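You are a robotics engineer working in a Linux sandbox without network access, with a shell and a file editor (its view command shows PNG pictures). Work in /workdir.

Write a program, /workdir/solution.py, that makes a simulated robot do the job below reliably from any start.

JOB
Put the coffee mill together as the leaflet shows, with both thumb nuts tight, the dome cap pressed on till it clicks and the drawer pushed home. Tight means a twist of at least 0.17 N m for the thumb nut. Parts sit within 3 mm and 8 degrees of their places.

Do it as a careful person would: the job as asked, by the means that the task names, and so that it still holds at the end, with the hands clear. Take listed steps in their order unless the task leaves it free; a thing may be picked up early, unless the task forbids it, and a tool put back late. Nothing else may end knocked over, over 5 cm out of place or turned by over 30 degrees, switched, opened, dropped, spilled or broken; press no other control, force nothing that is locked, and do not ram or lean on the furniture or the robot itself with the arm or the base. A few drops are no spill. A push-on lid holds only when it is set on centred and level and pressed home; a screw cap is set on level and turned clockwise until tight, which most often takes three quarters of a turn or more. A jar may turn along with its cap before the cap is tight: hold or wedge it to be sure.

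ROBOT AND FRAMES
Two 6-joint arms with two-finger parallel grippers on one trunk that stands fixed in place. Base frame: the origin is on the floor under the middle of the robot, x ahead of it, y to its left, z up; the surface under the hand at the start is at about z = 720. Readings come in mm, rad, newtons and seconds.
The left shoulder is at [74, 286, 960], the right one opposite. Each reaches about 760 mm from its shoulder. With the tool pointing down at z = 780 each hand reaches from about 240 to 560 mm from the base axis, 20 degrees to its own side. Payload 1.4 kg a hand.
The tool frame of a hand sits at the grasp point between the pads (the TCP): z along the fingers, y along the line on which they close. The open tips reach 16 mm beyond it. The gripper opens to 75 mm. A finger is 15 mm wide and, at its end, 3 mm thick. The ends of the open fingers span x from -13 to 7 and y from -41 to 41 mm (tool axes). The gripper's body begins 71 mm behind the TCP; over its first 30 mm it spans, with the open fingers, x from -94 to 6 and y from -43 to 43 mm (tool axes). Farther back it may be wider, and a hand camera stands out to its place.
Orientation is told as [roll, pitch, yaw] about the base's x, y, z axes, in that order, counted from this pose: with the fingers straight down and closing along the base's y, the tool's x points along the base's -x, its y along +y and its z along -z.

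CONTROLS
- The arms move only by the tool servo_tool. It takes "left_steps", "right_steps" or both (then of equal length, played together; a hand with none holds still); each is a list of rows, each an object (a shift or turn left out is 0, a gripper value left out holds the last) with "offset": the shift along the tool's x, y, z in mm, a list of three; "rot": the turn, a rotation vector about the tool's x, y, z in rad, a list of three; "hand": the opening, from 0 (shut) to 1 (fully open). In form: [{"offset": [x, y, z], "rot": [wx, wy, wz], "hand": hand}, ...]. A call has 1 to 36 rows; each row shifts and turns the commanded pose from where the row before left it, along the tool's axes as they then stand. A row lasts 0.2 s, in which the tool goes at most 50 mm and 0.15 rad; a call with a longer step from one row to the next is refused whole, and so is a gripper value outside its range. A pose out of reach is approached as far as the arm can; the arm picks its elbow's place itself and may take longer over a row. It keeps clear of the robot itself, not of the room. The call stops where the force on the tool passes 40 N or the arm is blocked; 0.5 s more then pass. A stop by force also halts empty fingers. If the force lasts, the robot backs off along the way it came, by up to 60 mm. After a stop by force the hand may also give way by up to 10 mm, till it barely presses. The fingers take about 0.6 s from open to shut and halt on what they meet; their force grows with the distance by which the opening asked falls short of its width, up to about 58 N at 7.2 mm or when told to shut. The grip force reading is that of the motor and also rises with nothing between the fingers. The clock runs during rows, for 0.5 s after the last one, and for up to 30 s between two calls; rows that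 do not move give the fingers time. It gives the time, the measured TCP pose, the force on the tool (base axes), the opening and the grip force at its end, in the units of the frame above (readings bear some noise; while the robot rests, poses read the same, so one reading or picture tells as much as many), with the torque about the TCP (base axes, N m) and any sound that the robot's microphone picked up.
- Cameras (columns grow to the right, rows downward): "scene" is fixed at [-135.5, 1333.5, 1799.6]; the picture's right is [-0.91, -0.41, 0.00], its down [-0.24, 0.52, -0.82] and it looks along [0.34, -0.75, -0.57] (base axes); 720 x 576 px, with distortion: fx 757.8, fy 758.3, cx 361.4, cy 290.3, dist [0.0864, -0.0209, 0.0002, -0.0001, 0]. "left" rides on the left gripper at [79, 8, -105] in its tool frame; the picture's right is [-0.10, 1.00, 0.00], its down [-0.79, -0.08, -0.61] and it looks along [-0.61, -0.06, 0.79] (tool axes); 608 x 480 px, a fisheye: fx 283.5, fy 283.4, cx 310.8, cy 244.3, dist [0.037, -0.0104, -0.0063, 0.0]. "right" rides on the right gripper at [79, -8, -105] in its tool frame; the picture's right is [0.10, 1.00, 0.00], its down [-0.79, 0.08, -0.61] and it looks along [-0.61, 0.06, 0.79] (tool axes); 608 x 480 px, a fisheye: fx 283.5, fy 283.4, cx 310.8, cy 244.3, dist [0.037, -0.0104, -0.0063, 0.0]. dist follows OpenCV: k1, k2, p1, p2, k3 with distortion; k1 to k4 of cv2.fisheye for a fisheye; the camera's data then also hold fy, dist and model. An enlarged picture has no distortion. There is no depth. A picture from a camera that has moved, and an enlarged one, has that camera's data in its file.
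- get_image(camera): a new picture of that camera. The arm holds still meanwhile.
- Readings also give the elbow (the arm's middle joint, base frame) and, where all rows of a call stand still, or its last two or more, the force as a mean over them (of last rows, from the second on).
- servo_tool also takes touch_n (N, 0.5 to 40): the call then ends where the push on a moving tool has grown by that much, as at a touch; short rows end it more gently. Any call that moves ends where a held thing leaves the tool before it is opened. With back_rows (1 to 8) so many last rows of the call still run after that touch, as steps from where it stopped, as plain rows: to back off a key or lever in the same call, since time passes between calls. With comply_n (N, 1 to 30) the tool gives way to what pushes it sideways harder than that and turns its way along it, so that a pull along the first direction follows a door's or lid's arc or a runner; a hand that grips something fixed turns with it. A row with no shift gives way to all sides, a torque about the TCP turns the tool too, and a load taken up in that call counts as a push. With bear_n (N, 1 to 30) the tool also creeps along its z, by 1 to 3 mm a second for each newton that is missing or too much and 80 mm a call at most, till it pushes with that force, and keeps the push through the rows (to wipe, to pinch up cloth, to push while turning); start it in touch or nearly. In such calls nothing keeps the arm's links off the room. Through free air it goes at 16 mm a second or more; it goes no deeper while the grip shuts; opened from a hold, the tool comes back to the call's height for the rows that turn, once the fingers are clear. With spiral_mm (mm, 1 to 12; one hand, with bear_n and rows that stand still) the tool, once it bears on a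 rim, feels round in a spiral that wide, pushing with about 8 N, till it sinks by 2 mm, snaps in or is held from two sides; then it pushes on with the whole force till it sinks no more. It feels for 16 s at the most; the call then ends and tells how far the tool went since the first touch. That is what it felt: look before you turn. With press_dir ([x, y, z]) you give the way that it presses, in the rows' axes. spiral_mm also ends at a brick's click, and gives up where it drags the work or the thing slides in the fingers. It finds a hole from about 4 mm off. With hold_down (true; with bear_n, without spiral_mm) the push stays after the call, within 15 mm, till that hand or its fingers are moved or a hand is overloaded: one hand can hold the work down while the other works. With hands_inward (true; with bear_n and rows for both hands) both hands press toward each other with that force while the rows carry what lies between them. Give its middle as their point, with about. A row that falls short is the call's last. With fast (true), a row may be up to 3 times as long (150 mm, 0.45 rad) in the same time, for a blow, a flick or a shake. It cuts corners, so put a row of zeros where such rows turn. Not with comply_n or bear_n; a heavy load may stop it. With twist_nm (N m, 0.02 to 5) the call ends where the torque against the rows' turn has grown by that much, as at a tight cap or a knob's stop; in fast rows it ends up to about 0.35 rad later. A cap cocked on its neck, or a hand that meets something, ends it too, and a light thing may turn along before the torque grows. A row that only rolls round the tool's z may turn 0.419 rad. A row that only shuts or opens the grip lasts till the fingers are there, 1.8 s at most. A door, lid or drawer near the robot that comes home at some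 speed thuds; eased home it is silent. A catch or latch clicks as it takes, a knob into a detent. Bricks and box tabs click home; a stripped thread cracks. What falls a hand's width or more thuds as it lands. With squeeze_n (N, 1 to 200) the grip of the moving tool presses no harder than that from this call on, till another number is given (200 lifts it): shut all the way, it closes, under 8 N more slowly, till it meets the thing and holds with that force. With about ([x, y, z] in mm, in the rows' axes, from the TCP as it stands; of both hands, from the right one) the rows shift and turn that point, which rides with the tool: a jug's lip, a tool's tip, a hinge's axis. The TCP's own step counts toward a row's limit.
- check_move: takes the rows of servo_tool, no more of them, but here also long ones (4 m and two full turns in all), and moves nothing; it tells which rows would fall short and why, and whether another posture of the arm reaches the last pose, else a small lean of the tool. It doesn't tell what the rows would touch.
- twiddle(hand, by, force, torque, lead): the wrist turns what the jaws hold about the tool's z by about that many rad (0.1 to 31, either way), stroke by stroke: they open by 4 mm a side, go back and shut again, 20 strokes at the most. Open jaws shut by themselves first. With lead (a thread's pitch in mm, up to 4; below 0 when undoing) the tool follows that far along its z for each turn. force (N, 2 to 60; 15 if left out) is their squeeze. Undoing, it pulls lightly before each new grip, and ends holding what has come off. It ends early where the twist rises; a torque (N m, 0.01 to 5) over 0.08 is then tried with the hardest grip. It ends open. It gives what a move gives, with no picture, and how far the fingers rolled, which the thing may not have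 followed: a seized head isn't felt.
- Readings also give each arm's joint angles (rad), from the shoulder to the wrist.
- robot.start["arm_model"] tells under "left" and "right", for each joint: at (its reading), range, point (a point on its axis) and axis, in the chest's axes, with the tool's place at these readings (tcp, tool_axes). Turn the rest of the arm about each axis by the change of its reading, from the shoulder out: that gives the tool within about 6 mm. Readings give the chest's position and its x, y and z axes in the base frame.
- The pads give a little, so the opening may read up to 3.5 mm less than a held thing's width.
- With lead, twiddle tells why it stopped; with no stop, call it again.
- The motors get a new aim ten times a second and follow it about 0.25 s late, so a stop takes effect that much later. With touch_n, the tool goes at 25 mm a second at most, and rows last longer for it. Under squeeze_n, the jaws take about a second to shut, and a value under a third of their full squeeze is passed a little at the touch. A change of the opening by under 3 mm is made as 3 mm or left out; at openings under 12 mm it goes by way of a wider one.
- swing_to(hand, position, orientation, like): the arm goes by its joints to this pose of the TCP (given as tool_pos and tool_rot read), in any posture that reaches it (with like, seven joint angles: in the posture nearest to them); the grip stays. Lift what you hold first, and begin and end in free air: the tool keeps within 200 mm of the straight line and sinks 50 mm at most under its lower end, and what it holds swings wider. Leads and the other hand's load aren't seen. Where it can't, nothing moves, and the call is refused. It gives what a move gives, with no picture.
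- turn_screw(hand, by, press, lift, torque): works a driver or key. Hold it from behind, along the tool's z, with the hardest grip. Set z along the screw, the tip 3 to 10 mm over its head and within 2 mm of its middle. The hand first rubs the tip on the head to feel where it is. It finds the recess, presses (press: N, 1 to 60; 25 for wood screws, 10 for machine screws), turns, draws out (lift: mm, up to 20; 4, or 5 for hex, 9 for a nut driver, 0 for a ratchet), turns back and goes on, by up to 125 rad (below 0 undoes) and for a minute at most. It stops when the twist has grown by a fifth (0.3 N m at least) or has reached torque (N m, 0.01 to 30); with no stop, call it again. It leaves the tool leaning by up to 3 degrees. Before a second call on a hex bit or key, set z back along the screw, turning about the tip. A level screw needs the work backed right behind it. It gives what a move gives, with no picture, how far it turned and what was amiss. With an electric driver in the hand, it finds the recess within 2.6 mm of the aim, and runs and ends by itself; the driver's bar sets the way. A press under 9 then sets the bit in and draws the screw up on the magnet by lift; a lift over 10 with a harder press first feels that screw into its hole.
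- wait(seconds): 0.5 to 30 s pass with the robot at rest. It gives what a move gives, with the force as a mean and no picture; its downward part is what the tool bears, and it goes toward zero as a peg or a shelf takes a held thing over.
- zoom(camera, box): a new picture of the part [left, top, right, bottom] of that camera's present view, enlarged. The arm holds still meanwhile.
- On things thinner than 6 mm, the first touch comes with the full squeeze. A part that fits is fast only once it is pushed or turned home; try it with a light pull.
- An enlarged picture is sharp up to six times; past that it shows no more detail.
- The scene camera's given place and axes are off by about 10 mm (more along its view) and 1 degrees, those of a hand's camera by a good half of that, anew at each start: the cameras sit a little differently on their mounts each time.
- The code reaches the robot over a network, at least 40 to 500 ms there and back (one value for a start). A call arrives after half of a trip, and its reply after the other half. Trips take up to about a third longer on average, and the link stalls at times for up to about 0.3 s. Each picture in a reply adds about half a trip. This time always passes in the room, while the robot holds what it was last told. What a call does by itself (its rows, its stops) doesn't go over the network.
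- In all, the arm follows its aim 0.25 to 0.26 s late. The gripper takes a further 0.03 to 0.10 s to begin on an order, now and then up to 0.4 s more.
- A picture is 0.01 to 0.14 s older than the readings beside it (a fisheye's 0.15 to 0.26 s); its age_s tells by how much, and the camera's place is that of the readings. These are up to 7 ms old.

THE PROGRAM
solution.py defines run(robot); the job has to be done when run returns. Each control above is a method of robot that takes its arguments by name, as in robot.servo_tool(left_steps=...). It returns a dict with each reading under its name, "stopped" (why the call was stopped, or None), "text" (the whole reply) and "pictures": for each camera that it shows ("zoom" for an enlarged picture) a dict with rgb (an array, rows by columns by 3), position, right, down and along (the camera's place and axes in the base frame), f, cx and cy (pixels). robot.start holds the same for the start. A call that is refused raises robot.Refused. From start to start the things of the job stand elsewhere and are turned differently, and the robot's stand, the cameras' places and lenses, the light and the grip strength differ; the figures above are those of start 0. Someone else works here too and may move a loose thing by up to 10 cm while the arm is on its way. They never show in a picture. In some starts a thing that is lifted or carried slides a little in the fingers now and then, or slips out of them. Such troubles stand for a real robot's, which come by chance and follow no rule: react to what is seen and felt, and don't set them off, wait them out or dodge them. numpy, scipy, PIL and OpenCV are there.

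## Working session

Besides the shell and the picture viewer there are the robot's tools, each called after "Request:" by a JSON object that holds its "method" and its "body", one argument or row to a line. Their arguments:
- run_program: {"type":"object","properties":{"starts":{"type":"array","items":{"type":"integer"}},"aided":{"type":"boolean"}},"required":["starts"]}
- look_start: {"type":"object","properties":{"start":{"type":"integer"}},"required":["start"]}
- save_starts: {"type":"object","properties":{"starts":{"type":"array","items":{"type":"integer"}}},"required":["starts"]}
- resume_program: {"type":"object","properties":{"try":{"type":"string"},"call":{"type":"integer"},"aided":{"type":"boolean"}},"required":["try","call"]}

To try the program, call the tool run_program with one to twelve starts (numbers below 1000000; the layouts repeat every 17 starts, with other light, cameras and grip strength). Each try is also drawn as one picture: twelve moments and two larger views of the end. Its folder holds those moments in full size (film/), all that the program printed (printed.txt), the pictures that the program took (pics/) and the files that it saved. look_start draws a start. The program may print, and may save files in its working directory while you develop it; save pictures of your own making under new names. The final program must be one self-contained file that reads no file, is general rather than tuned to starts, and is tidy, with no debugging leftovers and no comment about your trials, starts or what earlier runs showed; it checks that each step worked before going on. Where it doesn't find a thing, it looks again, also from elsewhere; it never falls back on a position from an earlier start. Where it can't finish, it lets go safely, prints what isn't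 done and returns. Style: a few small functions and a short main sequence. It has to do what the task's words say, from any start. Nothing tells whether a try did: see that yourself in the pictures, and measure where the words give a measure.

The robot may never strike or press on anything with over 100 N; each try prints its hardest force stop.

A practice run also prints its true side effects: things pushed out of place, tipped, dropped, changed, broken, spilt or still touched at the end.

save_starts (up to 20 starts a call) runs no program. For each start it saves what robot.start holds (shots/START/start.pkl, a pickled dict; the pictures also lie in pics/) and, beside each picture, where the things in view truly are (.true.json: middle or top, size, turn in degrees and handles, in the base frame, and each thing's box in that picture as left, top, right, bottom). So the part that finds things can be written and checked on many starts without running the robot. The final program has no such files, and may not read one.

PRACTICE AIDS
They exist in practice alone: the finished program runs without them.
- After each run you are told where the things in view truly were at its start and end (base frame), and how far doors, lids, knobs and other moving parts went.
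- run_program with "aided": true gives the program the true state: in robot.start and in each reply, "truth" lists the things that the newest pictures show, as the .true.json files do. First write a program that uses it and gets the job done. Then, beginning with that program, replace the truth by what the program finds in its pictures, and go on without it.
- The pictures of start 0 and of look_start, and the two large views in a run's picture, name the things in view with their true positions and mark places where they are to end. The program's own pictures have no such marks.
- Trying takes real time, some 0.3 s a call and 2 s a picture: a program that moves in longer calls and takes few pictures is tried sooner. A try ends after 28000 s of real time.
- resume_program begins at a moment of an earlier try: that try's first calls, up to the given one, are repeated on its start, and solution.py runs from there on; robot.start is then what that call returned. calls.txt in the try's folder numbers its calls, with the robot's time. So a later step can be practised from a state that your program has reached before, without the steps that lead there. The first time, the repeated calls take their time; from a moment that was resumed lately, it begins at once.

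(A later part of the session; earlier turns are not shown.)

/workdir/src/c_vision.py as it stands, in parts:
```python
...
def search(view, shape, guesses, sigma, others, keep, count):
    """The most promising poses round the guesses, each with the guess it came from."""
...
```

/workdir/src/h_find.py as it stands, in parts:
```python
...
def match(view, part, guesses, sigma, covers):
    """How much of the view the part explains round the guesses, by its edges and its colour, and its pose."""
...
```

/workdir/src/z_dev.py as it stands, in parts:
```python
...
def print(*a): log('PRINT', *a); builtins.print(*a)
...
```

Request:
{"method": "run_program", "body": {
  "starts": [1,4,8,9,10,11,12,13,15,16],
  "aided": true
}}

```text
start 1: the program ran to its end; ended at 1996 s after 1178 calls; force stops 0; side effects: none; picture: runs/031_start1/film.png
truly, at the start (base frame, mm): brass bush middle [407.0, 49.0, 737.0], turned 86.0 degrees; ring burr middle [533.0, -280.0, 746.0], turned 29.0 degrees; burr spindle middle [352.0, -196.0, 765.0], turned 103.0 degrees; bean hopper middle [465.0, 198.0, 758.0], turned -90.0 degrees; notched collar middle [338.0, -281.0, 724.0], turned 56.0 degrees; mill crank middle [381.0, -101.0, 747.0], turned -29.0 degrees; grounds drawer middle [490.0, 433.0, 749.0], turned 53.0 degrees; thumb nut middle [560.0, -72.0, 739.0], turned 101.0 degrees; thumb nut middle [523.0, -117.0, 739.0], turned 30.0 degrees; dome cap middle [395.0, -211.0, 740.0], turned -56.0 degrees; coffee mill case middle [535.0, 35.0, 777.0], turned -90.0 degrees; mill board middle [500.0, 35.0, 726.0], turned -90.0 degrees
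truly, at the end (base frame, mm): ring burr middle [536.0, 35.0, 802.0], turned 0.0 degrees; burr spindle middle [537.0, 34.0, 843.0], turned 89.0 degrees; bean hopper middle [538.0, 34.0, 832.0], turned -90.0 degrees; notched collar middle [537.0, 33.0, 865.0], turned 0.0 degrees; mill crank middle [537.0, -6.0, 881.0], turned -91.0 degrees; grounds drawer middle [517.0, 35.0, 762.0], turned -90.0 degrees; thumb nut middle [483.0, 89.0, 816.0], turned 32.0 degrees; thumb nut middle [591.0, -19.0, 819.0], turned -16.0 degrees; dome cap middle [537.0, 32.0, 889.0], turned -119.0 degrees; teal gym shorts middle [609.0, -474.0, 753.0], its own corners (two of the hem, then the upper outer ends) [[563.0, -464.0, 721.0], [572.0, -593.0, 721.0], [676.0, -593.0, 725.0], [702.0, -444.0, 722.0]], the middle of its top edge [629.0, -550.0, 721.0], 18% lying open
Trying again: the bush is not where it was.
Trying again: the nut is not down.
Trying again: the nut is not down.
Trying again: the nut is not down.
Trying again: the nut is not down.
Trying again: the nut is not down.
The coffee mill is put together.

start 4: the program ran to its end; ended at 5755 s after 2717 calls; force stops 0; side effects: none; picture: runs/031_start4/film.png
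truly, at the start (base frame, mm): brass bush middle [396.0, -42.0, 737.0], turned -170.0 degrees; ring burr middle [598.0, -329.0, 746.0], turned 125.0 degrees; burr spindle middle [407.0, -252.0, 777.0], turned -62.0 degrees; bean hopper middle [465.0, 148.0, 758.0], turned -90.0 degrees; notched collar middle [414.0, -446.0, 724.0], turned -27.0 degrees; mill crank middle [371.0, -186.0, 744.0], turned 26.0 degrees; grounds drawer middle [367.0, 333.0, 750.0], turned -75.0 degrees; thumb nut middle [340.0, -271.0, 727.0], turned 33.0 degrees; thumb nut middle [536.0, -147.0, 739.0], turned -152.0 degrees; dome cap middle [472.0, -267.0, 740.0], turned -90.0 degrees; coffee mill case middle [535.0, -15.0, 777.0], turned -90.0 degrees; mill board middle [500.0, -15.0, 726.0], turned -90.0 degrees
truly, at the end (base frame, mm): burr spindle middle [537.0, -16.0, 843.0], turned -107.0 degrees; bean hopper middle [537.0, -15.0, 832.0], turned -103.0 degrees; notched collar middle [537.0, -16.0, 864.0], turned -42.0 degrees; mill crank middle [525.0, -53.0, 882.0], turned -106.0 degrees; grounds drawer middle [519.0, -13.0, 762.0], turned -103.0 degrees; thumb nut middle [498.0, 49.0, 816.0], turned -58.0 degrees; thumb nut middle [578.0, -82.0, 816.0], turned 106.0 degrees; dome cap middle [536.0, -16.0, 889.0], turned -27.0 degrees; teal gym shorts middle [609.0, -524.0, 754.0], its own corners (two of the hem, then the upper outer ends) [[563.0, -514.0, 721.0], [572.0, -643.0, 721.0], [676.0, -643.0, 725.0], [702.0, -494.0, 722.0]], the middle of its top edge [629.0, -600.0, 721.0], 18% lying open
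Trying again: the nut is not down.
Trying again: the nut is not down.
Trying again: the nut is not down.
Trying again: the nut is not down.
Trying again: the nut is not down.
Trying again: the hand met something.
The coffee mill is put together.

start 8: the program ran to its end; ended at 2464 s after 1325 calls; force stops 0; side effects: none; picture: runs/031_start8/film.png
truly, at the start (base frame, mm): brass bush middle [424.0, -104.0, 728.0], turned 86.0 degrees; ring burr middle [643.0, -355.0, 746.0], turned 12.0 degrees; burr spindle middle [615.0, -203.0, 777.0], turned -79.0 degrees; bean hopper middle [515.0, 98.0, 758.0], turned -90.0 degrees; notched collar middle [366.0, -411.0, 724.0], turned -132.0 degrees; mill crank middle [378.0, -285.0, 735.0], turned -105.0 degrees; grounds drawer middle [421.0, 264.0, 752.0], turned 118.0 degrees; thumb nut middle [465.0, -239.0, 739.0], turned -17.0 degrees; thumb nut middle [560.0, -200.0, 739.0], turned -135.0 degrees; dome cap middle [477.0, -312.0, 740.0], turned -82.0 degrees; coffee mill case middle [585.0, -65.0, 777.0], turned -90.0 degrees; mill board middle [550.0, -65.0, 726.0], turned -90.0 degrees
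truly, at the end (base frame, mm): ring burr middle [592.0, -65.0, 802.0], turned 0.0 degrees; burr spindle middle [591.0, -65.0, 843.0], turned -91.0 degrees; bean hopper middle [592.0, -64.0, 832.0], turned -90.0 degrees; notched collar middle [592.0, -65.0, 864.0], turned -149.0 degrees; mill crank middle [591.0, -104.0, 881.0], turned -91.0 degrees; grounds drawer middle [571.0, -65.0, 762.0], turned -90.0 degrees; thumb nut middle [645.0, -118.0, 816.0], turned -89.0 degrees; thumb nut middle [537.0, -11.0, 816.0], turned 134.0 degrees; dome cap middle [591.0, -65.0, 889.0], turned 39.0 degrees; teal gym shorts middle [659.0, -574.0, 754.0], its own corners (two of the hem, then the upper outer ends) [[613.0, -564.0, 721.0], [622.0, -693.0, 721.0], [726.0, -693.0, 725.0], [752.0, -544.0, 722.0]], the middle of its top edge [679.0, -650.0, 721.0], 18% lying open
Trying again: the bush has slipped.
Trying again: the bush has slipped.
Trying again: the bush has slipped.
Trying again: the hand was stopped on its way.
Trying again: the nut is not down.
Trying again: the hand met something.
The coffee mill is put together.

start 9: the program ran to its end; ended at 1851 s after 1054 calls; force stops 0; side effects: none; picture: runs/031_start9/film.png
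truly, at the start (base frame, mm): brass bush middle [329.0, 23.0, 725.0], turned 71.0 degrees; ring burr middle [555.0, -381.0, 743.0], turned 12.0 degrees; burr spindle middle [472.0, -166.0, 777.0], turned -127.0 degrees; bean hopper middle [465.0, 148.0, 758.0], turned -90.0 degrees; notched collar middle [322.0, -435.0, 724.0], turned 46.0 degrees; mill crank middle [364.0, -248.0, 735.0], turned -93.0 degrees; grounds drawer middle [421.0, 371.0, 750.0], turned -140.0 degrees; thumb nut middle [419.0, -243.0, 739.0], turned 159.0 degrees; thumb nut middle [544.0, -176.0, 739.0], turned 89.0 degrees; dome cap middle [472.0, -267.0, 740.0], turned -90.0 degrees; coffee mill case middle [535.0, -15.0, 777.0], turned -90.0 degrees; mill board middle [500.0, -15.0, 726.0], turned -90.0 degrees
truly, at the end (base frame, mm): ring burr middle [536.0, -16.0, 802.0], turned 88.0 degrees; burr spindle middle [536.0, -16.0, 843.0], turned 177.0 degrees; bean hopper middle [536.0, -15.0, 832.0], turned -92.0 degrees; notched collar middle [536.0, -16.0, 864.0], turned 28.0 degrees; mill crank middle [534.0, -55.0, 881.0], turned -93.0 degrees; grounds drawer middle [517.0, -16.0, 762.0], turned -92.0 degrees; thumb nut middle [484.0, 40.0, 816.0], turned 57.0 degrees; thumb nut middle [589.0, -71.0, 816.0], turned 62.0 degrees; dome cap middle [536.0, -17.0, 889.0], turned 12.0 degrees; teal gym shorts middle [608.0, -524.0, 752.0], its own corners (two of the hem, then the upper outer ends) [[563.0, -514.0, 721.0], [573.0, -644.0, 721.0], [677.0, -642.0, 726.0], [702.0, -494.0, 722.0]], the middle of its top edge [629.0, -600.0, 721.0], 18% lying open
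The coffee mill is put together.

start 10: the program ran to its end; ended at 3162 s after 1972 calls; force stops 1, the hardest at 43 N; side effects: none; picture: runs/031_start10/film.png
truly, at the start (base frame, mm): brass bush middle [296.0, -109.0, 725.0], turned -68.0 degrees; ring burr middle [527.0, -392.0, 746.0], turned 36.0 degrees; burr spindle middle [572.0, -328.0, 777.0], turned 71.0 degrees; bean hopper middle [485.0, 98.0, 758.0], turned 1.0 degrees; notched collar middle [306.0, -344.0, 724.0], turned -100.0 degrees; mill crank middle [503.0, -187.0, 747.0], turned 13.0 degrees; grounds drawer middle [514.0, 303.0, 752.0], turned 8.0 degrees; thumb nut middle [352.0, -228.0, 727.0], turned 65.0 degrees; thumb nut middle [514.0, -258.0, 739.0], turned -114.0 degrees; dome cap middle [378.0, -318.0, 728.0], turned -68.0 degrees; coffee mill case middle [535.0, -65.0, 777.0], turned -90.0 degrees; mill board middle [500.0, -65.0, 726.0], turned -90.0 degrees
truly, at the end (base frame, mm): ring burr middle [540.0, -64.0, 802.0], turned 0.0 degrees; burr spindle middle [540.0, -64.0, 843.0], turned 166.0 degrees; bean hopper middle [540.0, -63.0, 832.0], turned -91.0 degrees; notched collar middle [473.0, -296.0, 736.0], turned 76.0 degrees; mill crank middle [505.0, -187.0, 747.0], turned 13.0 degrees; grounds drawer middle [521.0, -64.0, 762.0], turned -90.0 degrees; thumb nut middle [487.0, -10.0, 816.0], turned -143.0 degrees; thumb nut middle [594.0, -119.0, 816.0], turned 149.0 degrees; dome cap middle [378.0, -318.0, 728.0], turned -68.0 degrees; teal gym shorts middle [609.0, -574.0, 754.0], its own corners (two of the hem, then the upper outer ends) [[563.0, -564.0, 721.0], [572.0, -693.0, 721.0], [676.0, -693.0, 725.0], [702.0,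 -544.0, 722.0]], the middle of its top edge [629.0, -650.0, 721.0], 18% lying open
Trying again: the hand met something.
Trying again: the burr is not where it was.
Trying again: the hand met something.
Trying again: the hand met something.
Trying again: the case is not where it was.
Trying again: the collar does not go in.
Trying again: the hand was stopped on its way.
Trying again: the collar is not where it was.
Trying again: the collar does not go in.
Trying again: the collar does not go in.
Trying again: the collar does not go in.
Trying again: the collar does not go in.
Trying again: the collar does not go in.
Trying again: the collar does not go in.
Not done: collar, crank, cap.

start 11: the program ran to its end; ended at 1669 s after 921 calls; force stops 0; side effects: none; picture: runs/031_start11/film.png
truly, at the start (base frame, mm): brass bush middle [440.0, -83.0, 737.0], turned -167.0 degrees; ring burr middle [528.0, -386.0, 746.0], turned -124.0 degrees; burr spindle middle [371.0, -218.0, 765.0], turned -175.0 degrees; bean hopper middle [465.0, 98.0, 758.0], turned -90.0 degrees; notched collar middle [430.0, -428.0, 732.0], turned -105.0 degrees; mill crank middle [553.0, -273.0, 747.0], turned 112.0 degrees; grounds drawer middle [408.0, 296.0, 753.0], turned -146.0 degrees; thumb nut middle [401.0, -285.0, 739.0], turned -133.0 degrees; thumb nut middle [328.0, -252.0, 727.0], turned -174.0 degrees; dome cap middle [501.0, -159.0, 740.0], turned -88.0 degrees; coffee mill case middle [535.0, -65.0, 777.0], turned -90.0 degrees; mill board middle [500.0, -65.0, 726.0], turned -90.0 degrees
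truly, at the end (base frame, mm): ring burr middle [539.0, -64.0, 802.0], turned -87.0 degrees; burr spindle middle [540.0, -63.0, 843.0], turned 92.0 degrees; bean hopper middle [540.0, -63.0, 832.0], turned -87.0 degrees; notched collar middle [540.0, -63.0, 864.0], turned 3.0 degrees; mill crank middle [541.0, -102.0, 881.0], turned -89.0 degrees; grounds drawer middle [520.0, -66.0, 762.0], turned -88.0 degrees; thumb nut middle [484.0, -11.0, 816.0], turned -99.0 degrees; thumb nut middle [596.0, -115.0, 816.0], turned 105.0 degrees; dome cap middle [539.0, -63.0, 889.0], turned -175.0 degrees; teal gym shorts middle [609.0, -574.0, 754.0], its own corners (two of the hem, then the upper outer ends) [[563.0, -564.0, 721.0], [572.0, -693.0, 721.0], [676.0, -693.0, 725.0], [702.0, -544.0, 722.0]], the middle of its top edge [629.0, -650.0, 721.0], 18% lying open
Trying again: the collar is not where it was.
Trying again: the hand was stopped on its way.
Trying again: the cap is not where it was.
The coffee mill is put together.

start 12: the program ran to its end; ended at 3121 s after 1646 calls; force stops 0; side effects: none; picture: runs/031_start12/film.png
truly, at the start (base frame, mm): brass bush middle [434.0, 7.0, 737.0], turned 138.0 degrees; ring burr middle [474.0, -340.0, 746.0], turned -94.0 degrees; burr spindle middle [468.0, -271.0, 777.0], turned -10.0 degrees; bean hopper middle [465.0, 148.0, 758.0], turned -90.0 degrees; notched collar middle [395.0, -323.0, 736.0], turned -176.0 degrees; mill crank middle [554.0, -159.0, 747.0], turned 144.0 degrees; grounds drawer middle [417.0, 373.0, 749.0], turned -83.0 degrees; thumb nut middle [325.0, -191.0, 727.0], turned 23.0 degrees; thumb nut middle [428.0, -202.0, 739.0], turned 120.0 degrees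; dome cap middle [359.0, -251.0, 728.0], turned -24.0 degrees; coffee mill case middle [535.0, -15.0, 777.0], turned -90.0 degrees; mill board middle [500.0, -15.0, 726.0], turned -90.0 degrees
truly, at the end (base frame, mm): ring burr middle [536.0, -15.0, 802.0], turned -95.0 degrees; burr spindle middle [537.0, -14.0, 843.0], turned 85.0 degrees; bean hopper middle [537.0, -14.0, 832.0], turned -95.0 degrees; notched collar middle [537.0, -15.0, 864.0], turned 147.0 degrees; mill crank middle [533.0, -53.0, 881.0], turned -95.0 degrees; grounds drawer middle [517.0, -13.0, 762.0], turned -95.0 degrees; thumb nut middle [487.0, 44.0, 816.0], turned -130.0 degrees; thumb nut middle [586.0, -73.0, 816.0], turned 167.0 degrees; dome cap middle [537.0, -15.0, 889.0], turned 19.0 degrees; teal gym shorts middle [609.0, -524.0, 754.0], its own corners (two of the hem, then the upper outer ends) [[563.0, -514.0, 721.0], [572.0, -643.0, 721.0], [676.0, -643.0, 725.0], [702.0, -494.0, 722.0]], the middle of its top edge [629.0, -600.0, 721.0], 18% lying open
Trying again: the nut is not down.
Trying again: the crank has slipped.
Trying again: the crank has slipped.
The coffee mill is put together.

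start 13: the program ran to its end; ended at 2362 s after 1201 calls; force stops 0; side effects: cm case tipped; picture: runs/031_start13/film.png
truly, at the start (base frame, mm): brass bush middle [403.0, -95.0, 737.0], turned 25.0 degrees; ring burr middle [609.0, -296.0, 746.0], turned -146.0 degrees; burr spindle middle [566.0, -206.0, 777.0], turned -173.0 degrees; bean hopper middle [465.0, 148.0, 758.0], turned -90.0 degrees; notched collar middle [275.0, -319.0, 724.0], turned 130.0 degrees; mill crank middle [372.0, -219.0, 737.0], turned -102.0 degrees; grounds drawer middle [427.0, 347.0, 753.0], turned 107.0 degrees; thumb nut middle [524.0, -139.0, 739.0], turned 87.0 degrees; thumb nut middle [524.0, -285.0, 739.0], turned 172.0 degrees; dome cap middle [478.0, -207.0, 740.0], turned 97.0 degrees; coffee mill case middle [535.0, -15.0, 777.0], turned -90.0 degrees; mill board middle [500.0, -15.0, 726.0], turned -90.0 degrees
truly, at the end (base frame, mm): burr spindle middle [549.0, 225.0, 760.0], turned 178.0 degrees; bean hopper middle [549.0, 209.0, 772.0], turned 80.0 degrees; notched collar middle [548.0, 243.0, 747.0], turned 70.0 degrees; mill crank middle [533.0, -17.0, 747.0], turned -153.0 degrees; grounds drawer middle [530.0, 158.0, 815.0], turned 80.0 degrees; thumb nut middle [609.0, 226.0, 820.0], turned -65.0 degrees; dome cap middle [478.0, -207.0, 740.0], turned 97.0 degrees; teal gym shorts middle [609.0, -524.0, 754.0], its own corners (two of the hem, then the upper outer ends) [[563.0, -514.0, 721.0], [572.0, -643.0, 721.0], [676.0, -643.0, 725.0], [702.0, -494.0, 722.0]], the middle of its top edge [629.0, -600.0, 721.0], 18% lying open; coffee mill case middle [550.0, 166.0, 807.0], turned 80.0 degrees
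Trying again: the collar has slipped.
Trying again: the hand met something.
Trying again: the crank has slipped.
Trying again: the crank has slipped.
Trying again: the crank is not where it was.
Trying again: the crank has slipped.
Trying again: the case is not where it was.
Trying again: the crank is not where it was.
Trying again: the case is not where it was.
Not done: crank, cap.

start 15: the program ran to its end; ended at 1916 s after 919 calls; force stops 0; side effects: none; picture: runs/031_start15/film.png
truly, at the start (base frame, mm): brass bush middle [389.0, 48.0, 725.0], turned -119.0 degrees; ring burr middle [609.0, -315.0, 746.0], turned 50.0 degrees; burr spindle middle [607.0, -187.0, 777.0], turned -123.0 degrees; bean hopper middle [430.0, 180.0, 757.0], turned 3.0 degrees; notched collar middle [361.0, -244.0, 724.0], turned 172.0 degrees; mill crank middle [465.0, -153.0, 747.0], turned 173.0 degrees; grounds drawer middle [515.0, 369.0, 754.0], turned 88.0 degrees; thumb nut middle [555.0, -211.0, 739.0], turned -67.0 degrees; thumb nut middle [379.0, -150.0, 727.0], turned -147.0 degrees; dome cap middle [412.0, -196.0, 728.0], turned -54.0 degrees
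truly, at the end (base frame, mm): ring burr middle [595.0, 38.0, 802.0], turned 94.0 degrees; burr spindle middle [594.0, 38.0, 843.0], turned -88.0 degrees; bean hopper middle [595.0, 38.0, 832.0], turned 94.0 degrees; notched collar middle [594.0, 38.0, 864.0], turned -146.0 degrees; mill crank middle [595.0, -1.0, 881.0], turned -89.0 degrees; grounds drawer middle [575.0, 36.0, 762.0], turned -86.0 degrees; thumb nut middle [537.0, 88.0, 816.0], turned -164.0 degrees; thumb nut middle [652.0, -13.0, 816.0], turned 128.0 degrees; dome cap middle [594.0, 37.0, 889.0], turned -77.0 degrees; teal gym shorts middle [659.0, -474.0, 754.0], its own corners (two of the hem, then the upper outer ends) [[613.0, -464.0, 721.0], [622.0, -593.0, 721.0], [726.0, -593.0, 725.0], [752.0, -444.0, 722.0]], the middle of its top edge [679.0, -550.0, 721.0], 18% lying open
The coffee mill is put together.

start 16: the program ran to its end; ended at 2703 s after 1277 calls; force stops 0; side effects: none; picture: runs/031_start16/film.png
truly, at the start (base frame, mm): brass bush middle [394.0, 57.0, 725.0], turned 53.0 degrees; ring burr middle [516.0, -314.0, 746.0], turned -73.0 degrees; burr spindle middle [454.0, -114.0, 777.0], turned 81.0 degrees; bean hopper middle [515.0, 198.0, 758.0], turned -90.0 degrees; notched collar middle [370.0, -293.0, 724.0], turned 116.0 degrees; mill crank middle [386.0, -190.0, 735.0], turned 36.0 degrees; grounds drawer middle [423.0, 359.0, 751.0], turned -110.0 degrees; thumb nut middle [501.0, -173.0, 739.0], turned 18.0 degrees; thumb nut middle [559.0, -159.0, 739.0], turned -164.0 degrees; dome cap middle [607.0, -57.0, 740.0], turned 64.0 degrees; coffee mill case middle [585.0, 35.0, 777.0], turned -90.0 degrees; mill board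 middle [550.0, 35.0, 726.0], turned -90.0 degrees
truly, at the end (base frame, mm): ring burr middle [592.0, 23.0, 802.0], turned -89.0 degrees; burr spindle middle [592.0, 22.0, 843.0], turned 91.0 degrees; bean hopper middle [591.0, 22.0, 832.0], turned -88.0 degrees; notched collar middle [592.0, 21.0, 864.0], turned 86.0 degrees; mill crank middle [593.0, -18.0, 881.0], turned -89.0 degrees; grounds drawer middle [569.0, 23.0, 762.0], turned -89.0 degrees; thumb nut middle [647.0, -31.0, 816.0], turned 61.0 degrees; thumb nut middle [537.0, 75.0, 816.0], turned 128.0 degrees; dome cap middle [608.0, -57.0, 740.0], turned 64.0 degrees; teal gym shorts middle [659.0, -474.0, 754.0], its own corners (two of the hem, then the upper outer ends) [[613.0, -464.0, 721.0], [622.0, -593.0, 721.0], [726.0, -593.0, 725.0], [752.0, -444.0, 722.0]], the middle of its top edge [679.0, -550.0, 721.0], 18% lying open
Trying again: the bush has slipped.
Trying again: the hand met something.
Trying again: the nut is not where it was.
Trying again: the nut is not where it was.
Trying again: the hand was stopped on its way.
Trying again: the crank has slipped.
Trying again: the crank does not go in.
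Trying again: the cap is not where it was.
Trying again: the cap is not where it was.
Trying again: the cap is not where it was.
Trying again: the cap is not where it was.
Trying again: the cap is not where it was.
Trying again: the cap is not where it was.
Not done: cap.
```

```bash
cd /workdir
cat > tools/nuts.py <<'EOF'
# compact view of the nut strokes in a log
import sys, re
for path in sys.argv[1:]:
    print('==', path); out = ''; on = False
    for l in open(path):
        if l.startswith('stroke'): on = True; out += '\n' + l.strip() + ': '
        elif l.startswith('CHECKPOINT') and on: on = False; out += ' ' + ' '.join(l.split()[1:2] + l.split()[5:7])
        elif not on: continue
        elif re.match(r' d\d+ nut', l): out += ' h%.1f ' % (float(re.search(r'at \[(.*?)\]', l).group(1).split()[2]) - 4)
        elif l.startswith('   #'):
            m = re.search(r'row (\d+) \(.*?\): (\w+ \w+ \w+)', l); out += '<%s %s>' % (m.group(1), m.group(2).split()[1][:5]) if m else '<?>'
        elif l.startswith('   light'): out += 'L' if 'True' in l else 'l'
        elif l.startswith('   firm'): out += 'F' if 'True' in l else 'f'
        elif l.startswith('   astray'): out += 'A'
        elif l.startswith('PRINT'): out += l.strip()[19:]
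    print(out)
EOF
python tools/nuts.py runs/031_start{1,9,11,15,12}/log.txt | cut -c1-900; grep -h '   #' runs/031_start9/log.txt | head -3 | cut -c1-330
```

```text
== runs/031_start1/log.txt

stroke right tilt 47.99 85.01 35.0:  h6.2  h6.1 L h5.4  h5.9 fL h6.4  h5.6 F h5.5  h5.4 F h6.1  the nut is not down.
stroke right tilt 53.99 90.01 35.0:  h5.4  h4.8 L h5.2  h4.5 F h4.3  h4.4 F h5.2  the nut is not down.
stroke right tilt 53.99 90.01 35.0:  h4.7  h4.5 L h4.7  h4.1 F h4.5  h4.8 F h4.1  the nut is not down.
stroke right tilt 47.99 85.01 35.0:  h5.2  h4.6 lA h4.7  h4.2 L h4.6  h4.6 F h3.9  h4.2 fL h4.5  h3.9 F h4.1  h3.6 F h4.4  the nut is not down.
stroke right tilt 53.99 90.01 35.0:  h-2.4  h3.0 L h3.1  h2.8 F h2.8  h2.8 F h3.5  the nut is not down.
stroke right tilt 53.99 90.01 35.0:  h3.2  h2.8 L h2.4  h2.5 F h2.9  h2.4 F h2.9  5nut t 1182.1
stroke left tilt 23.99 -5.0 -95.01:  h7.5  h7.0 llllll h5.7 llllll h4.1 llllll h2.9 llllff h1.5 ffffff h1.2 <11 torqu>F h1.8  h1.3 <11 torqu>F h1.7  6nut t 1593.0
== runs/031_start9/log.txt

stroke right tilt 53.99 85.01 35.0:  h6.1  h6.6 llllll h4.9 llllll h4.1 llllll h3.4 llllll h2.7 llllll h2.0 lfffff h1.2 ffffff h0.5 ffffff h-0.3 <6 torqu>F h0.6  h-0.5 ffffff h-0.5 <11 torqu>F h0.0  h-0.5 ffffff h-0.1 ffffff h-0.1 <3 torqu>F h1.0  h-0.4 A h-0.2  h-0.3 ffffff h-0.3 <4 torqu>F h0.0  h-0.2 ffffff h-1.1 <4 torqu>F h-0.1  h-0.4 F h0.0  5nut t 987.5
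stroke left tilt 23.99 5.0 -85.01:  h7.7  h7.0 llllll h5.4 llllll h3.9 llllll h2.5 lllfff h1.2 ffffff h0.7 <5 torqu>F h1.3  h0.7 ffffff h0.9 <4 torqu>F h1.5  h0.9 ffffff h1.0 <5 torqu>F h1.6  h1.0 ffffff h0.9 <4 torqu>F h2.7  h1.2 ffffff h0.6 ffffff h0.9 <5 torqu>F h1.5  h1.1 ffffff h1.1 ffffff h0.8 <8 torqu>F h1.5  h0.9 <8 torqu>F h1.7  6nut t 1633.0
== runs/031_start11/log.txt

stroke right tilt 53.99 85.01 35.0:  h6.4  h5.6 llllll h4.7 llllll h3.4 llllll h3.1 llllll h2.3 lllfff h1.8 ffffff h1.0 ffffff h0.0 ffffff h-0.6 fffff<11 held>F h0.3  h-0.5 ff<11 held>F h0.1  h-0.9 <11 held>F h-0.2  5nut t 931.6
stroke left tilt 29.99 -10.0 -100.01:  h8.1  h7.6 llllll h6.5 llllll h4.7 llllll h3.2 lllllf h1.6 ffffff h1.1 ffffff h1.5 <10 torqu>F h2.0  h1.5 <10 torqu>F h2.1  6nut t 1308.9
== runs/031_start15/log.txt

stroke right tilt 59.99 70.01 30.0:  h6.3  h6.0 llllll h5.3 llllll h4.5 llllll h3.6 llllll h3.0 llllll h2.2 lllfff h1.5 ffffff h0.8 ffffff h-0.1 fff<9 held>F h0.1  h-0.1 ff<9 held>F h0.1  h0.1 A h-0.1  h-0.1 F h0.2  5nut t 1023.9
stroke left tilt 29.99 -5.0 -95.01:  h7.9  h7.6 llllll h6.3 llllll h4.6 llllll h3.1 lllllf h1.7 ffffff h1.8 <3 torqu>F h2.4  h1.5 ffffff h1.5 <4 torqu>F h2.5  h1.7 ffffff h1.6 <5 torqu>F h2.0  h1.5 ffffff h1.6 <6 torqu>F h2.0  h1.7 <6 torqu>F h2.1  6nut t 1565.7
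== runs/031_start12/log.txt

stroke right tilt 53.99 85.01 40.0:  h7.0  h6.4 llllll h5.7 llllll h4.9 llllll h3.9 llllll h3.3 llllll h2.5 lllllf h1.9 lfffff h0.9 ffffff h0.5 ffffff h0.1 ffffff h0.1 ffffff h0.3 <9 torqu>F h0.7  h-0.1 ffffff h0.3 <11 torqu>F h0.7  h0.6 F h1.0  5nut t 1127.2
stroke left tilt 23.99 0.0 -90.01:  h8.7  h8.1 llllll h7.0 llllll h5.4 llllll h3.8 llllll h2.4 lllfff h2.6 <4 torqu>L h2.6  h2.2 flffff h2.2 <5 torqu>L h2.8  h2.3 <8 torqu>F h2.7  h2.4 fllfff h2.1 <5 torqu>L h2.5  h2.2 F h2.5  h2.2 flffff h2.3 <4 torqu>L h2.8  h2.4 <10 torqu>F h2.5  h2.3 fllfff h2.1 <4 torqu>L h2.8  h2.4 f<13 held>L h2.7  h3.0 fllllf h2.5 <4 torqu>L h2.8  h2.3 <11 torqu>F h2.8  h2.3 fllfff h2.2  the nut is not down.
stroke left tilt 23.99 5.0 -85.01:  h2.3  h2.2 <14 held>L h2.3  h2.2 fllfff h2.1 llffff h2.0 <4 torqu>L h2.4  h2.2 flffff h1.8 lfffff h1.5 <6 torqu>F h2.2  h1.9 ffffff h1.7 <6 torqu>F h2.4  h2.4 fllfff h2.2 <6 torqu>L h2.6  h2.1 flffff h2.1 <5 torqu>L h2.4  h2.1 flffff h1.9 <6 torqu>L h2.1  h2.4 fllfff h1.6 <8 torqu>F h2.1  h2.0 flffff h1.7 <8 torqu>F h2.2  h1.9 F h2.5  6nut t 2456.7
   #431 right servo_tool F[-3.  -1.1 -0.4] M[0.06, 0.05, 0.11] gap 22.7 :: stopped in row 6 (right hand): the torque grew by the amount asked; the commanded pose is now the measured one
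   #460 right servo_tool F[-1.5 -0.8 -1.7] M[0.19, -0.03, 0.09] gap 22.3 :: stopped in row 11 (right hand): the torque grew by the amount asked; the commanded pose is now the measured one
   #501 right servo_tool F[-2.3 -0.8  0.1] M[0.1, 0.07, 0.18] gap 23.0 :: stopped in row 3 (right hand): the torque grew by the amount asked; the commanded pose is now the measured one
```

```bash
cd /workdir && awk '/^stroke/{n++} n==1' runs/031_start1/log.txt | grep -v ' mill ' | head -20 | cut -c1-170; echo; awk '/^stroke/{n++} n==2' runs/031_start9/log.txt | grep  'firm\|#' | sed -n '1,32p' | cut -c1-150; echo;  awk '/^stroke/{n++} n==1' runs/031_start9/log.txt | grep  'firm\|#' | sed -n '12,36p' | cut -c1-150
```

```text
stroke right tilt 47.99 85.01 35.0
 d132 nut 0.91 at [ 53.6 -56.6  10.2] lean 1 yaw -58 moved [ 0.7 -1.8 -0.8 -0.1 -0.1  1.7]
 d134 nut 0.95 at [ 53.8 -56.3  10.1] lean 1 yaw -62 moved [-0.9  1.9 -1.2  0.2  0.1 -2. ]
   light gap 22.6 off [-5.6 -2.1 -0.5 -0.4  1.6  0.4] M 0.13 grip 14.5 True
 d136 nut 0.93 at [ 54.  -56.1   9.4] lean 1 yaw -57 moved [ 1.7 -1.3  0.4 -0.1 -0.1  2.4]
 d138 nut 0.95 at [ 54.  -56.3   9.9] lean 1 yaw -62 moved [-0.8 -1.  -0.2  0.2  0.  -2.2]
   firm gap 22.0 off [-4.6  0.6 -1.1  0.3  1.   1. ] M 0.12 grip 45.1 False
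   light gap 22.6 off [-6.7  0.  -2.8  0.3  1.8  1. ] M 0.14 grip 15.0 True
 d140 nut 0.93 at [ 54.1 -56.2  10.4] lean 1 yaw -58 moved [ 0.9  0.9  1.3 -0.2 -0.2  2.2]
 d142 nut 0.95 at [ 54.1 -56.2   9.6] lean 1 yaw -62 moved [-0.6 -0.7 -1.8  0.   0.2 -2.1]
   firm gap 22.0 off [-5.7  0.5  1.4  0.4  1.6  0.8] M 0.14 grip 45.7 True
 d144 nut 0.94 at [ 53.8 -56.2   9.5] lean 1 yaw -58 moved [-0.3  0.3  0.6 -0.1  0.1  1.6]
 d146 nut 0.94 at [ 53.9 -56.    9.4] lean 1 yaw -62 moved [-0.1  1.2 -0.2  0.2 -0.1 -1.6]
   firm gap 22.2 off [-5.3 -1.9 -2.2 -0.   1.6  1.3] M 0.06 grip 45.9 True
 d148 nut 0.91 at [ 53.5 -55.8  10.1] lean 1 yaw -59 moved [-3.9 -2.7  1.2 -0.3 -0.3  0.6]
PRINT Trying again: the nut is not down.

   firm gap 22.0 off [0.  0.5 0.2 0.3 0.1 0.9] M 0.08 grip 50.2 False
   firm gap 22.0 off [ 0.7 -0.6 -1.3  0.4 -0.3  0.7] M 0.07 grip 50.0 False
   firm gap 22.0 off [ 0.9 -0.2 -0.9  0.4 -0.1  0.7] M 0.06 grip 50.3 False
   firm gap 22.0 off [ 0.9  1.4 -2.   0.5 -0.1  0.9] M 0.11 grip 50.0 False
   firm gap 22.0 off [ 1.   0.8 -0.8  0.2 -0.3  0.8] M 0.11 grip 49.9 False
   firm gap 22.0 off [ 1.3 -0.2 -1.5  0.2 -0.4  1. ] M 0.09 grip 50.3 False
   firm gap 22.7 off [ 0.8 -1.2  0.2 -0.3  0.1  4.2] M 0.72 grip 50.5 False
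   firm gap 22.7 off [ 0.7 -0.7 -1.2 -0.3  0.3  3.9] M 0.51 grip 46.5 False
   firm gap 22.7 off [ 1.1 -0.5 -1.3 -0.3  0.1  4.2] M 0.51 grip 46.2 False
   #701 left servo_tool F[-1.7  1.5 -2.3] M[0.09, -0.04, -0.12] gap 23.8 :: stopped in row 5 (left hand): the torque grew by the amount asked; the com
   firm gap 23.8 off [ 0.5 -1.3  0.2 -0.4 -0.5 37.7] M -0.12 grip 50.8 True
   firm gap 22.7 off [-1.  -0.3 -2.1 -0.4  0.4  3.9] M 0.44 grip 45.9 False
   firm gap 22.3 off [ 0.4 -0.8 -1.2 -0.1 -0.   4.1] M 0.48 grip 45.0 False
   firm gap 22.3 off [ 1.8  0.6 -2.7 -0.1  0.1  4. ] M 0.68 grip 45.1 False
   firm gap 22.3 off [ 1.3 -0.3 -1.3 -0.  -0.1  3.4] M 0.47 grip 45.5 False
   firm gap 22.3 off [ 1.6  0.7 -1.9  0.2  0.   3.7] M 0.59 grip 45.1 False
   firm gap 22.3 off [ 1.5 -0.  -1.6 -0.  -0.1  3.1] M 0.39 grip 45.5 False
   #731 left servo_tool F[-2.3  0.5 -0.9] M[0.13, -0.08, 0.06] gap 23.0 :: stopped in row 4 (left hand): the torque grew by the amount asked; the comm
   firm gap 23.0 off [ 0.1 -1.3 -1.2 -0.5 -0.2 40.8] M 0.06 grip 50.6 True
   firm gap 22.3 off [ 0.5 -2.1 -2.1 -0.3 -0.3  2.5] M 0.49 grip 45.8 False
   firm gap 22.3 off [ 1.8 -0.8 -1.5 -0.2 -0.4  2.3] M 0.35 grip 45.7 False
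   firm gap 22.0 off [ 0.6 -1.5 -1.7 -0.1 -0.3  2.3] M 0.36 grip 46.3 False
   firm gap 22.0 off [ 1.7  0.5 -2.5 -0.  -0.   2.2] M 0.49 grip 44.5 False
   firm gap 22.0 off [ 2.3 -0.7 -2.5 -0.2 -0.3  1.9] M 0.28 grip 45.8 False
   firm gap 22.0 off [ 2.1 -0.5 -1.2 -0.  -0.1  1.6] M 0.25 grip 47.0 False
   #757 left servo_tool F[-1.8  0.6 -1.2] M[0.14, -0.06, 0.12] gap 23.0 :: stopped in row 5 (left hand): the torque grew by the amount asked; the comm
   firm gap 23.0 off [ 1.  -1.6 -1.7 -0.5  0.1 38.5] M 0.12 grip 50.6 True
   firm gap 22.0 off [ 2.  -0.3 -1.6 -0.  -0.3  1.4] M 0.14 grip 47.9 False
   firm gap 22.3 off [ 1.2 -1.3 -1.2  0.  -0.3  1.2] M 0.16 grip 47.9 False
   firm gap 22.3 off [ 0.8 -1.2 -2.1  0.2 -0.2  1.3] M 0.13 grip 48.2 False
   firm gap 22.3 off [ 2.5 -0.4 -0.6  0.2 -0.3  0.9] M 0.05 grip 48.9 False
   firm gap 22.3 off [ 0.9 -0.9 -2.   0.5 -0.2  0.8] M 0.06 grip 49.1 False

   firm gap 22.3 off [ 0.4  1.5  0.8  0.1 -0.   1. ] M 0.1 grip 50.0 False
   firm gap 22.0 off [ 0.2  0.9  0.8  0.4 -0.1  1.4] M 0.07 grip 50.0 False
   firm gap 22.3 off [ 0.7  0.6  0.7  0.4 -0.1  1.2] M 0.09 grip 47.3 False
   firm gap 22.0 off [-0.3 -0.   0.2  0.3 -0.   1.6] M 0.06 grip 50.2 False
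   firm gap 22.0 off [-0.9  0.2 -0.1  0.3  0.2  1.6] M 0.11 grip 49.5 False
   firm gap 22.0 off [-0.8  0.9 -0.2  0.4 -0.2  1.2] M 0.13 grip 50.2 False
   #431 right servo_tool F[-3.  -1.1 -0.4] M[0.06, 0.05, 0.11] gap 22.7 :: stopped in row 6 (right hand): the torque grew by the amount asked; the com
   firm gap 22.7 off [ 2.8 -1.   0.5  0.5 -1.2 27. ] M 0.11 grip 49.2 True
   firm gap 23.0 off [ 0.7  1.3 -1.7  0.  -0.8  2.8] M 0.36 grip 51.2 False
   firm gap 23.0 off [ 0.2  1.2 -1.3  0.  -0.6  2.5] M 0.34 grip 48.0 False
   firm gap 23.0 off [ 0.1  0.6 -2.   0.1 -0.3  2.9] M 0.37 grip 46.7 False
   firm gap 23.0 off [ 0.2  0.7 -0.8  0.2 -0.6  2.6] M 0.43 grip 48.2 False
   firm gap 23.0 off [ 0.9  1.9  0.5  0.4 -0.8  2.4] M 0.36 grip 47.8 False
   firm gap 23.0 off [ 0.5  1.4 -0.   0.1 -0.5  2.7] M 0.42 grip 47.1 False
   #460 right servo_tool F[-1.5 -0.8 -1.7] M[0.19, -0.03, 0.09] gap 22.3 :: stopped in row 11 (right hand): the torque grew by the amount asked; the c
   firm gap 22.3 off [ 1.4  1.4  1.   0.4 -1.2  8. ] M 0.09 grip 44.1 True
   firm gap 23.0 off [ 1.1  1.8 -0.9  0.3 -1.   2.4] M 0.23 grip 46.8 False
   firm gap 22.7 off [ 0.9  2.  -0.7  0.3 -1.   2.3] M 0.48 grip 47.7 False
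   firm gap 22.7 off [ 1.7  2.7  0.4  0.4 -0.9  2.5] M 0.39 grip 46.6 False
   firm gap 22.7 off [ 1.5  2.2 -0.6  0.5 -0.9  3. ] M 0.63 grip 46.2 False
   firm gap 22.7 off [ 1.1  1.9 -0.9  0.3 -0.7  2.8] M 0.5 grip 45.6 False
   firm gap 22.3 off [ 1.5  2.4  0.9  0.4 -1.   2.8] M 0.68 grip 46.5 False
   firm gap 22.3 off [-0.1  1.  -1.2  0.1 -0.8  2.5] M 0.39 grip 46.0 False
   firm gap 22.3 off [ 0.2  2.4  0.7  0.2 -0.7  2.7] M 0.35 grip 46.2 False
   firm gap 22.3 off [ 0.   2.  -0.4  0.2 -0.8  2.6] M 0.36 grip 46.0 False
```

```bash
cd /workdir && awk '/CHECKPOINT 6nut/{p=1} p' runs/031_start13/log.txt | grep -v '^|\|  sink' | cut -c1-190 | head -120
```

```text
CHECKPOINT 6nut 833 pics 213 t 1769.0 cpu 116.42
PLAN collar left cost 3.82 G [ 1.5  5.5 18.3] tilt 35.99 w 33 place None
 d201 collar 0.77 at [-253.9 -311.3  -79.7] lean 2 yaw 12 moved [-0.5  0.9  6.   5.6 11.8 -0.2]
 d202 collar 0.86 at [-258.5 -310.5  -85.2] lean 2 yaw 12 moved [-4.6  0.9 -5.5  0.7  0.6 -0.3]
   off [-6.5 15.9 -1.6  0.5  0.2 -0.2]
 d203 collar 0.85 at [-259.9 -310.8  -85.5] lean 2 yaw 11 moved [-1.4 -0.3 -0.3  0.   0.  -0. ]
   off [-6.5 16.  -1.6  0.4  0.2 -0.3]
 d204 collar 0.86 at [-260.7 -310.7  -85.4] lean 2 yaw 11 moved [-0.7  0.1  0.1  0.1  0.1 -0.1]
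   off [-6.5 16.  -1.6  0.3  0.1 -0.3]
   gap 0.0
PRINT Trying again: the collar has slipped.
 d205 scan right [-310.5 -301.8  124.4] t 1830.0 cpu 119.51
 d206 spot [-273.1 -313.5] r 22 -> collar ERR 6 lean 2 true 0 cpu 121.26
PLAN collar right cost 3.13 G [-2.4 -4.2 15.1] tilt 29.99 w 33 place None
 d207 collar 0.85 at [-267.9 -318.8  -86.9] lean 0 yaw 9 moved [-2.6  1.4 -1.6  1.2  1.7 -0. ]
 d208 collar 0.84 at [-268.2 -317.6  -86.8] lean 1 yaw 9 moved [-0.3  1.2  0.  -0.   0.1  0.2]
   off [ 1.1 -2.6  1.8 -0.1 -0.1 -0.8]
 d209 collar 0.84 at [-268.5 -316.9  -87.2] lean 1 yaw 9 moved [-0.2  0.7 -0.4  0.1  0.   0. ]
   off [ 1.2 -2.1  1.9 -0.6 -0.2 -0.2]
 d210 collar 0.85 at [-268.9 -317.   -87.3] lean 1 yaw 9 moved [-0.4 -0.1 -0.1  0.   0.1  0. ]
   off [ 1.2 -2.2  1.8  0.1 -0.2 -0. ]
   gap 32.8
   #897 right servo_tool F[-0.3 -0.1  0.9] M[0.0, 0.01, 0.01] gap 0.0 :: stopped in row 6 (right hand): the held thing left the tool; the commanded pose is now the measured one
PRINT Trying again: the hand met something.
 d211 scan right [-335.1 -293.6  118.8] t 1873.2 cpu 124.41
 d212 spot [-345. -146.] r 364 -> collar ERR 3 lean 9 true 0 cpu 125.97
PLAN collar left cost 5.29 G [ 2.   7.4 19. ] tilt 47.99 w 33 place None
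 d213 collar 0.83 at [-270.2 -302.9  -79.1] lean 2 yaw -16 moved [ -1.   -1.   12.2  -1.7   9.  -14.1]
 d214 collar 0.89 at [-267.9 -300.5  -84.7] lean 1 yaw -17 moved [ 2.4  2.3 -5.6  1.1  0.5 -0.7]
   off [-6.2  4.3 -3.  -1.1  0.3  0.5]
 d215 collar 0.89 at [-266.5 -300.1  -84.8] lean 1 yaw -17 moved [ 1.4  0.4 -0.1  0.1  0.1 -0.2]
   off [-6.6  3.9 -2.6 -1.7 -0.3 -0.5]
 d216 collar 0.89 at [-265.7 -299.3  -85.7] lean 1 yaw -17 moved [ 0.8  0.7 -0.9 -0.   0.1  0.2]
   off [-6.7  3.8 -2.4 -2.  -0.6 -0.8]
   gap 31.9
 d217 collar 0.87 at [-277.4 -287.4  -61.3] lean 1 yaw -18 moved [-5.7  4.2  1.3 -1.2 -1.5 -0.7]
CHECKPOINT collar_held 934 pics 231 t 1927.2 cpu 129.17
 d218 mill 0.71 [ 4.6  1.6  1.5 -0.7 -0.6 -0.4]
 d219 collar 0.88 at [-6.3 -3.3 91.3] lean 1 yaw 118 moved [-0.3 -0.   0.  -0.1 -0.5  0.5]
 d220 spindle 0.79 at [-0.2  0.7 -5.9] lean 2 yaw -8 moved [-0.1  0.5 -0.1  0.1 -0.8 -7.9]
 d221 mill 0.73 [ 4.2  1.7  1.7 -0.6 -0.4 -0.2]
   line up [-0.3  2.4 -4.9  0.3  0.2 -0.3]
 d222 mill 0.72 [ 3.5  0.6  0.9 -0.4 -0.2 -0.2]
   line up [ 0.2  1.8  2.1 -0.2 -0.1  0.2]
 d223 mill 0.72 [ 3.8  0.1  1.7 -0.6 -0.4 -0.4]
   line up [-0.1  0.6 -2.1  0.5  0.1  0.3]
   stuck [ 1.6 -0.5 19.8 -0.  -0.7  0. ]
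   felt [ 1.  -0.  19.2  0.1 -0.3 -0. ] [ 1.2 -1.5  1. ] bias [-1.6  0.6 -0.1]
 d224 mill 0.71 [ 2.4  0.4  0.2 -0.5  0.  -0.2]
 d225 collar 0.88 at [-0.4 -0.7 75.9] lean 1 yaw 120 moved [ 0.3 -0.  -0.  -0.1 -0.  -0.4]
 d226 spindle 0.86 at [-0.3  1.  -6. ] lean 2 yaw -8 moved [-0.1  0.3 -0.1  0.1 -0.2 -0.2]
   stuck [ 3.1 -1.1 20.9 -0.4 -1.  -0. ]
   felt [-2.4 -0.1  9.  -0.   1.3 -0. ] [ 1.8 -1.5 -0.1] bias [-0.1  0.7 -0.1]
 d227 mill 0.74 [ 0.9 -0.5  0.6 -0.5 -0.1 -0.3]
 d228 collar 0.87 at [-2.   0.7 54.8] lean 1 yaw 120 moved [-0.4  0.   0.1  0.1  0.   0.2]
 d229 spindle 0.85 at [-0.4  1.1 -6.2] lean 2 yaw -10 moved [-0.1  0.1 -0.2  0.3 -0.3 -2. ]
   entered [ 2.   0.5 -0.2 -0.2 -0.2  0. ]
 d230 mill 0.71 [ 1.5 -0.6  1.4 -0.5  0.4 -0.2]
 d231 collar 0.81 at [-3.1  0.3 55.1] lean 0 yaw 120 moved [ 0.1  0.5  0.6  0.6  0.2 -0.4]
  miss [ 0.9  0.1  0.1  0.3 -0.6 -0. ]
CHECKPOINT collar_in 977 pics 242 t 1996.3 cpu 133.18
CHECKPOINT 7collar 977 pics 242 t 1996.3 cpu 133.2
PLAN crank left cost 10.99 G [71.4  6.  32.3] tilt 35.99 w 24 place [-237.3  191.8  -85.3]
 d232 crank 0.89 at [-141.1 -171.2  -60.1] lean 77 yaw -110 moved [1.2 0.6 7.3 4.2 9.6 2.8]
 d233 crank 0.46 at [-137.7 -167.4  -64.9] lean 79 yaw -115 moved [ 3.4  3.7 -4.8  1.2 -1.8 -3.7]
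 d234 crank 0.66 at [-136.8 -166.4  -69.1] lean 83 yaw -112 moved [ 4.3  4.7 -9.  -5.3 -5.3 -5.3]
   off [-15.   15.6  -2.1  10.5   4.8   5.5]
 d235 crank 0.74 at [-143.2 -161.4  -62.1] lean 85 yaw -109 moved [-6.4  5.1  7.  -0.1 -1.7  3.3]
   off [ 4.8 -5.7 -1.4 -0.8  1.3 -3.1]
 d236 crank 0.85 at [-146.9 -162.8  -61. ] lean 86 yaw -105 moved [-3.7 -1.4  1.1  0.7 -0.9  4.8]
   off [-1.4  4.  -0.7 -1.2  0.7 -4.6]
   gap 22.6
 d237 crank 0.80 at [-149.7 -153.7  -30.5] lean 94 yaw -105 moved [-0.2  3.2  1.4 -3.4 -8.1 -0.4]
   set down [-33.5 -39.  -42.1 -42.8] [ 3.3  2.3  9.2 -0.1  0.4 -0.1]
 d238 crank 0.86 at [-237.7  195.8  -84.1] lean 0 yaw -28 moved [-2.4 -0.3  2.5 -0.3  0.3  6.7]
PLAN crank right cost 4.05 G [74.9 -3.3 28.8] tilt 23.99 w 24 place None
 d239 crank 0.84 at [-232.  197.  -80.] lean 1 yaw -28 moved [ 5.7  1.2  4.1  1.4  0.2 -0.1]
 d240 crank 0.83 at [-231.9  196.1  -79.7] lean 1 yaw -28 moved [ 0.1 -0.9  0.3 -0.9  0.2 -0.2]
   off [-61.2  17.2  -0.2   0.9  -0.1   5.3]
 d241 crank 0.82 at [-231.4  195.7  -79.3] lean 1 yaw -29 moved [ 0.5 -0.5  0.3  0.1  0.1 -0.1]
   off [-60.5  16.   -1.   -0.1  -0.    5. ]
 d242 crank 0.83 at [-231.3  195.7  -79.1] lean 1 yaw -28 moved [ 0.1  0.   0.2  0.1 -0.   0. ]
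   off [-62.   15.8  -2.6   0.    0.3   5.1]
   gap 0.0
PRINT Trying again: the crank has slipped.
 d243 scan left [-339.5  220.4  123.3] t 2128.5 cpu 149.95
 d244 spot [-196.  177.] r 52 -> crank ERR 3 lean 1 true 0 cpu 151.58
 d245 spot [-350.  330.] r 50 -> None  cpu 153.15
PLAN crank right cost 4.04 G [75.7 -2.7 28.8] tilt 23.99 w 24 place None
 d246 crank 0.83 at [-230.8  197.   -80.9] lean 1 yaw -28 moved [0.6 3.5 3.3 1.9 0.3 0.1]
 d247 crank 0.66 at [-228.7  200.5  -80.5] lean 2 yaw -29 moved [ 2.2  3.6  0.4  0.5  0.5 -1.1]
   off [-10.6  11.3 -10.3  -0.1  -0.1   2.4]
 d248 crank 0.79 at [-225.8  204.   -80.7] lean 2 yaw -33 moved [ 2.9  3.4 -0.3  0.3 -0.1 -3.6]
   off [-10.4  11.7 -10.3  -0.   -0.2   4.5]
 d249 crank 0.80 at [-225.4  206.4  -81.7] lean 1 yaw -35 moved [ 0.4  2.4 -1.  -1.1 -0.6 -1.6]
   off [-10.2  12.7 -10.2   1.2   0.5   2.8]
   gap 11.3
PRINT Trying again: the crank has slipped.
   slid 0.83 [-1.3 -1.5 34.9 39.2  4.8 -4.8]
   set down [-57.4 -57.2] [-15.3  31.    7.9   6.9  -2.5   4.5]
 d250 crank 0.23 at [-257.3  317.3  -72.6] lean 79 yaw -6 moved [3.3 1.2 3.3 0.4 0.7 3.9]
 d251 crank 0.30 at [-253.1  318.9  -71.4] lean 77 yaw -9 moved [ 7.5  2.9  4.5 -1.3  2.2  1.9]
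PRINT Trying again: the crank is not where it was.
 d252 scan left [-274.9  299.7  124.4] t 2217.8 cpu 157.02
 d253 spot [-197.  304.] r 52 -> crank ERR 5 lean 1 true 0 cpu 158.54
 d254 spot [-65. 149.] r 6 -> None  cpu 159.5
PLAN crank right cost 5.37 G [78.  -5.  26.7] tilt 35.99 w 24 place None
 d255 crank 0.80 at [-211.3  344.8  -75.9] lean 1 yaw -67 moved [0.7 2.2 8.3 1.6 1.3 1.5]
 d256 crank 0.67 at [-203.3  341.5  -77.5] lean 0 yaw -61 moved [ 8.  -3.3 -1.6 -0.9 -1.1  5.8]
   off [-33.5  11.8  -9.1   1.2   1.   -4.3]
 d257 crank 0.84 at [-201.4  340.6  -77.5] lean 1 yaw -50 moved [ 1.9 -0.9 -0.   0.8  1.  11.4]
   off [-39.2  11.9  -8.4   0.4  -1.4  -9.2]
 d258 crank 0.80 at [-196.8  348.2  -82.7] lean 2 yaw -55 moved [ 4.6  7.6 -5.3 -1.   0.9 -4.9]
   off [-38.1   6.9  -8.9   1.6  -1.    8.6]
   gap 0.0
PRINT Trying again: the crank has slipped.
 d259 scan left [-222.4  316.8  122.4] t 2285.9 cpu 161.81
 d260 spot [-17.4 144.8] r 68 -> None  cpu 163.05
 d261 spot [-174.7  313.2] r 51 -> crank ERR 5 lean 1 true 0 cpu 164.57
PLAN crank left cost 6.1 G [71.2 -6.9 26.7] tilt 35.99 w 24 place None
```

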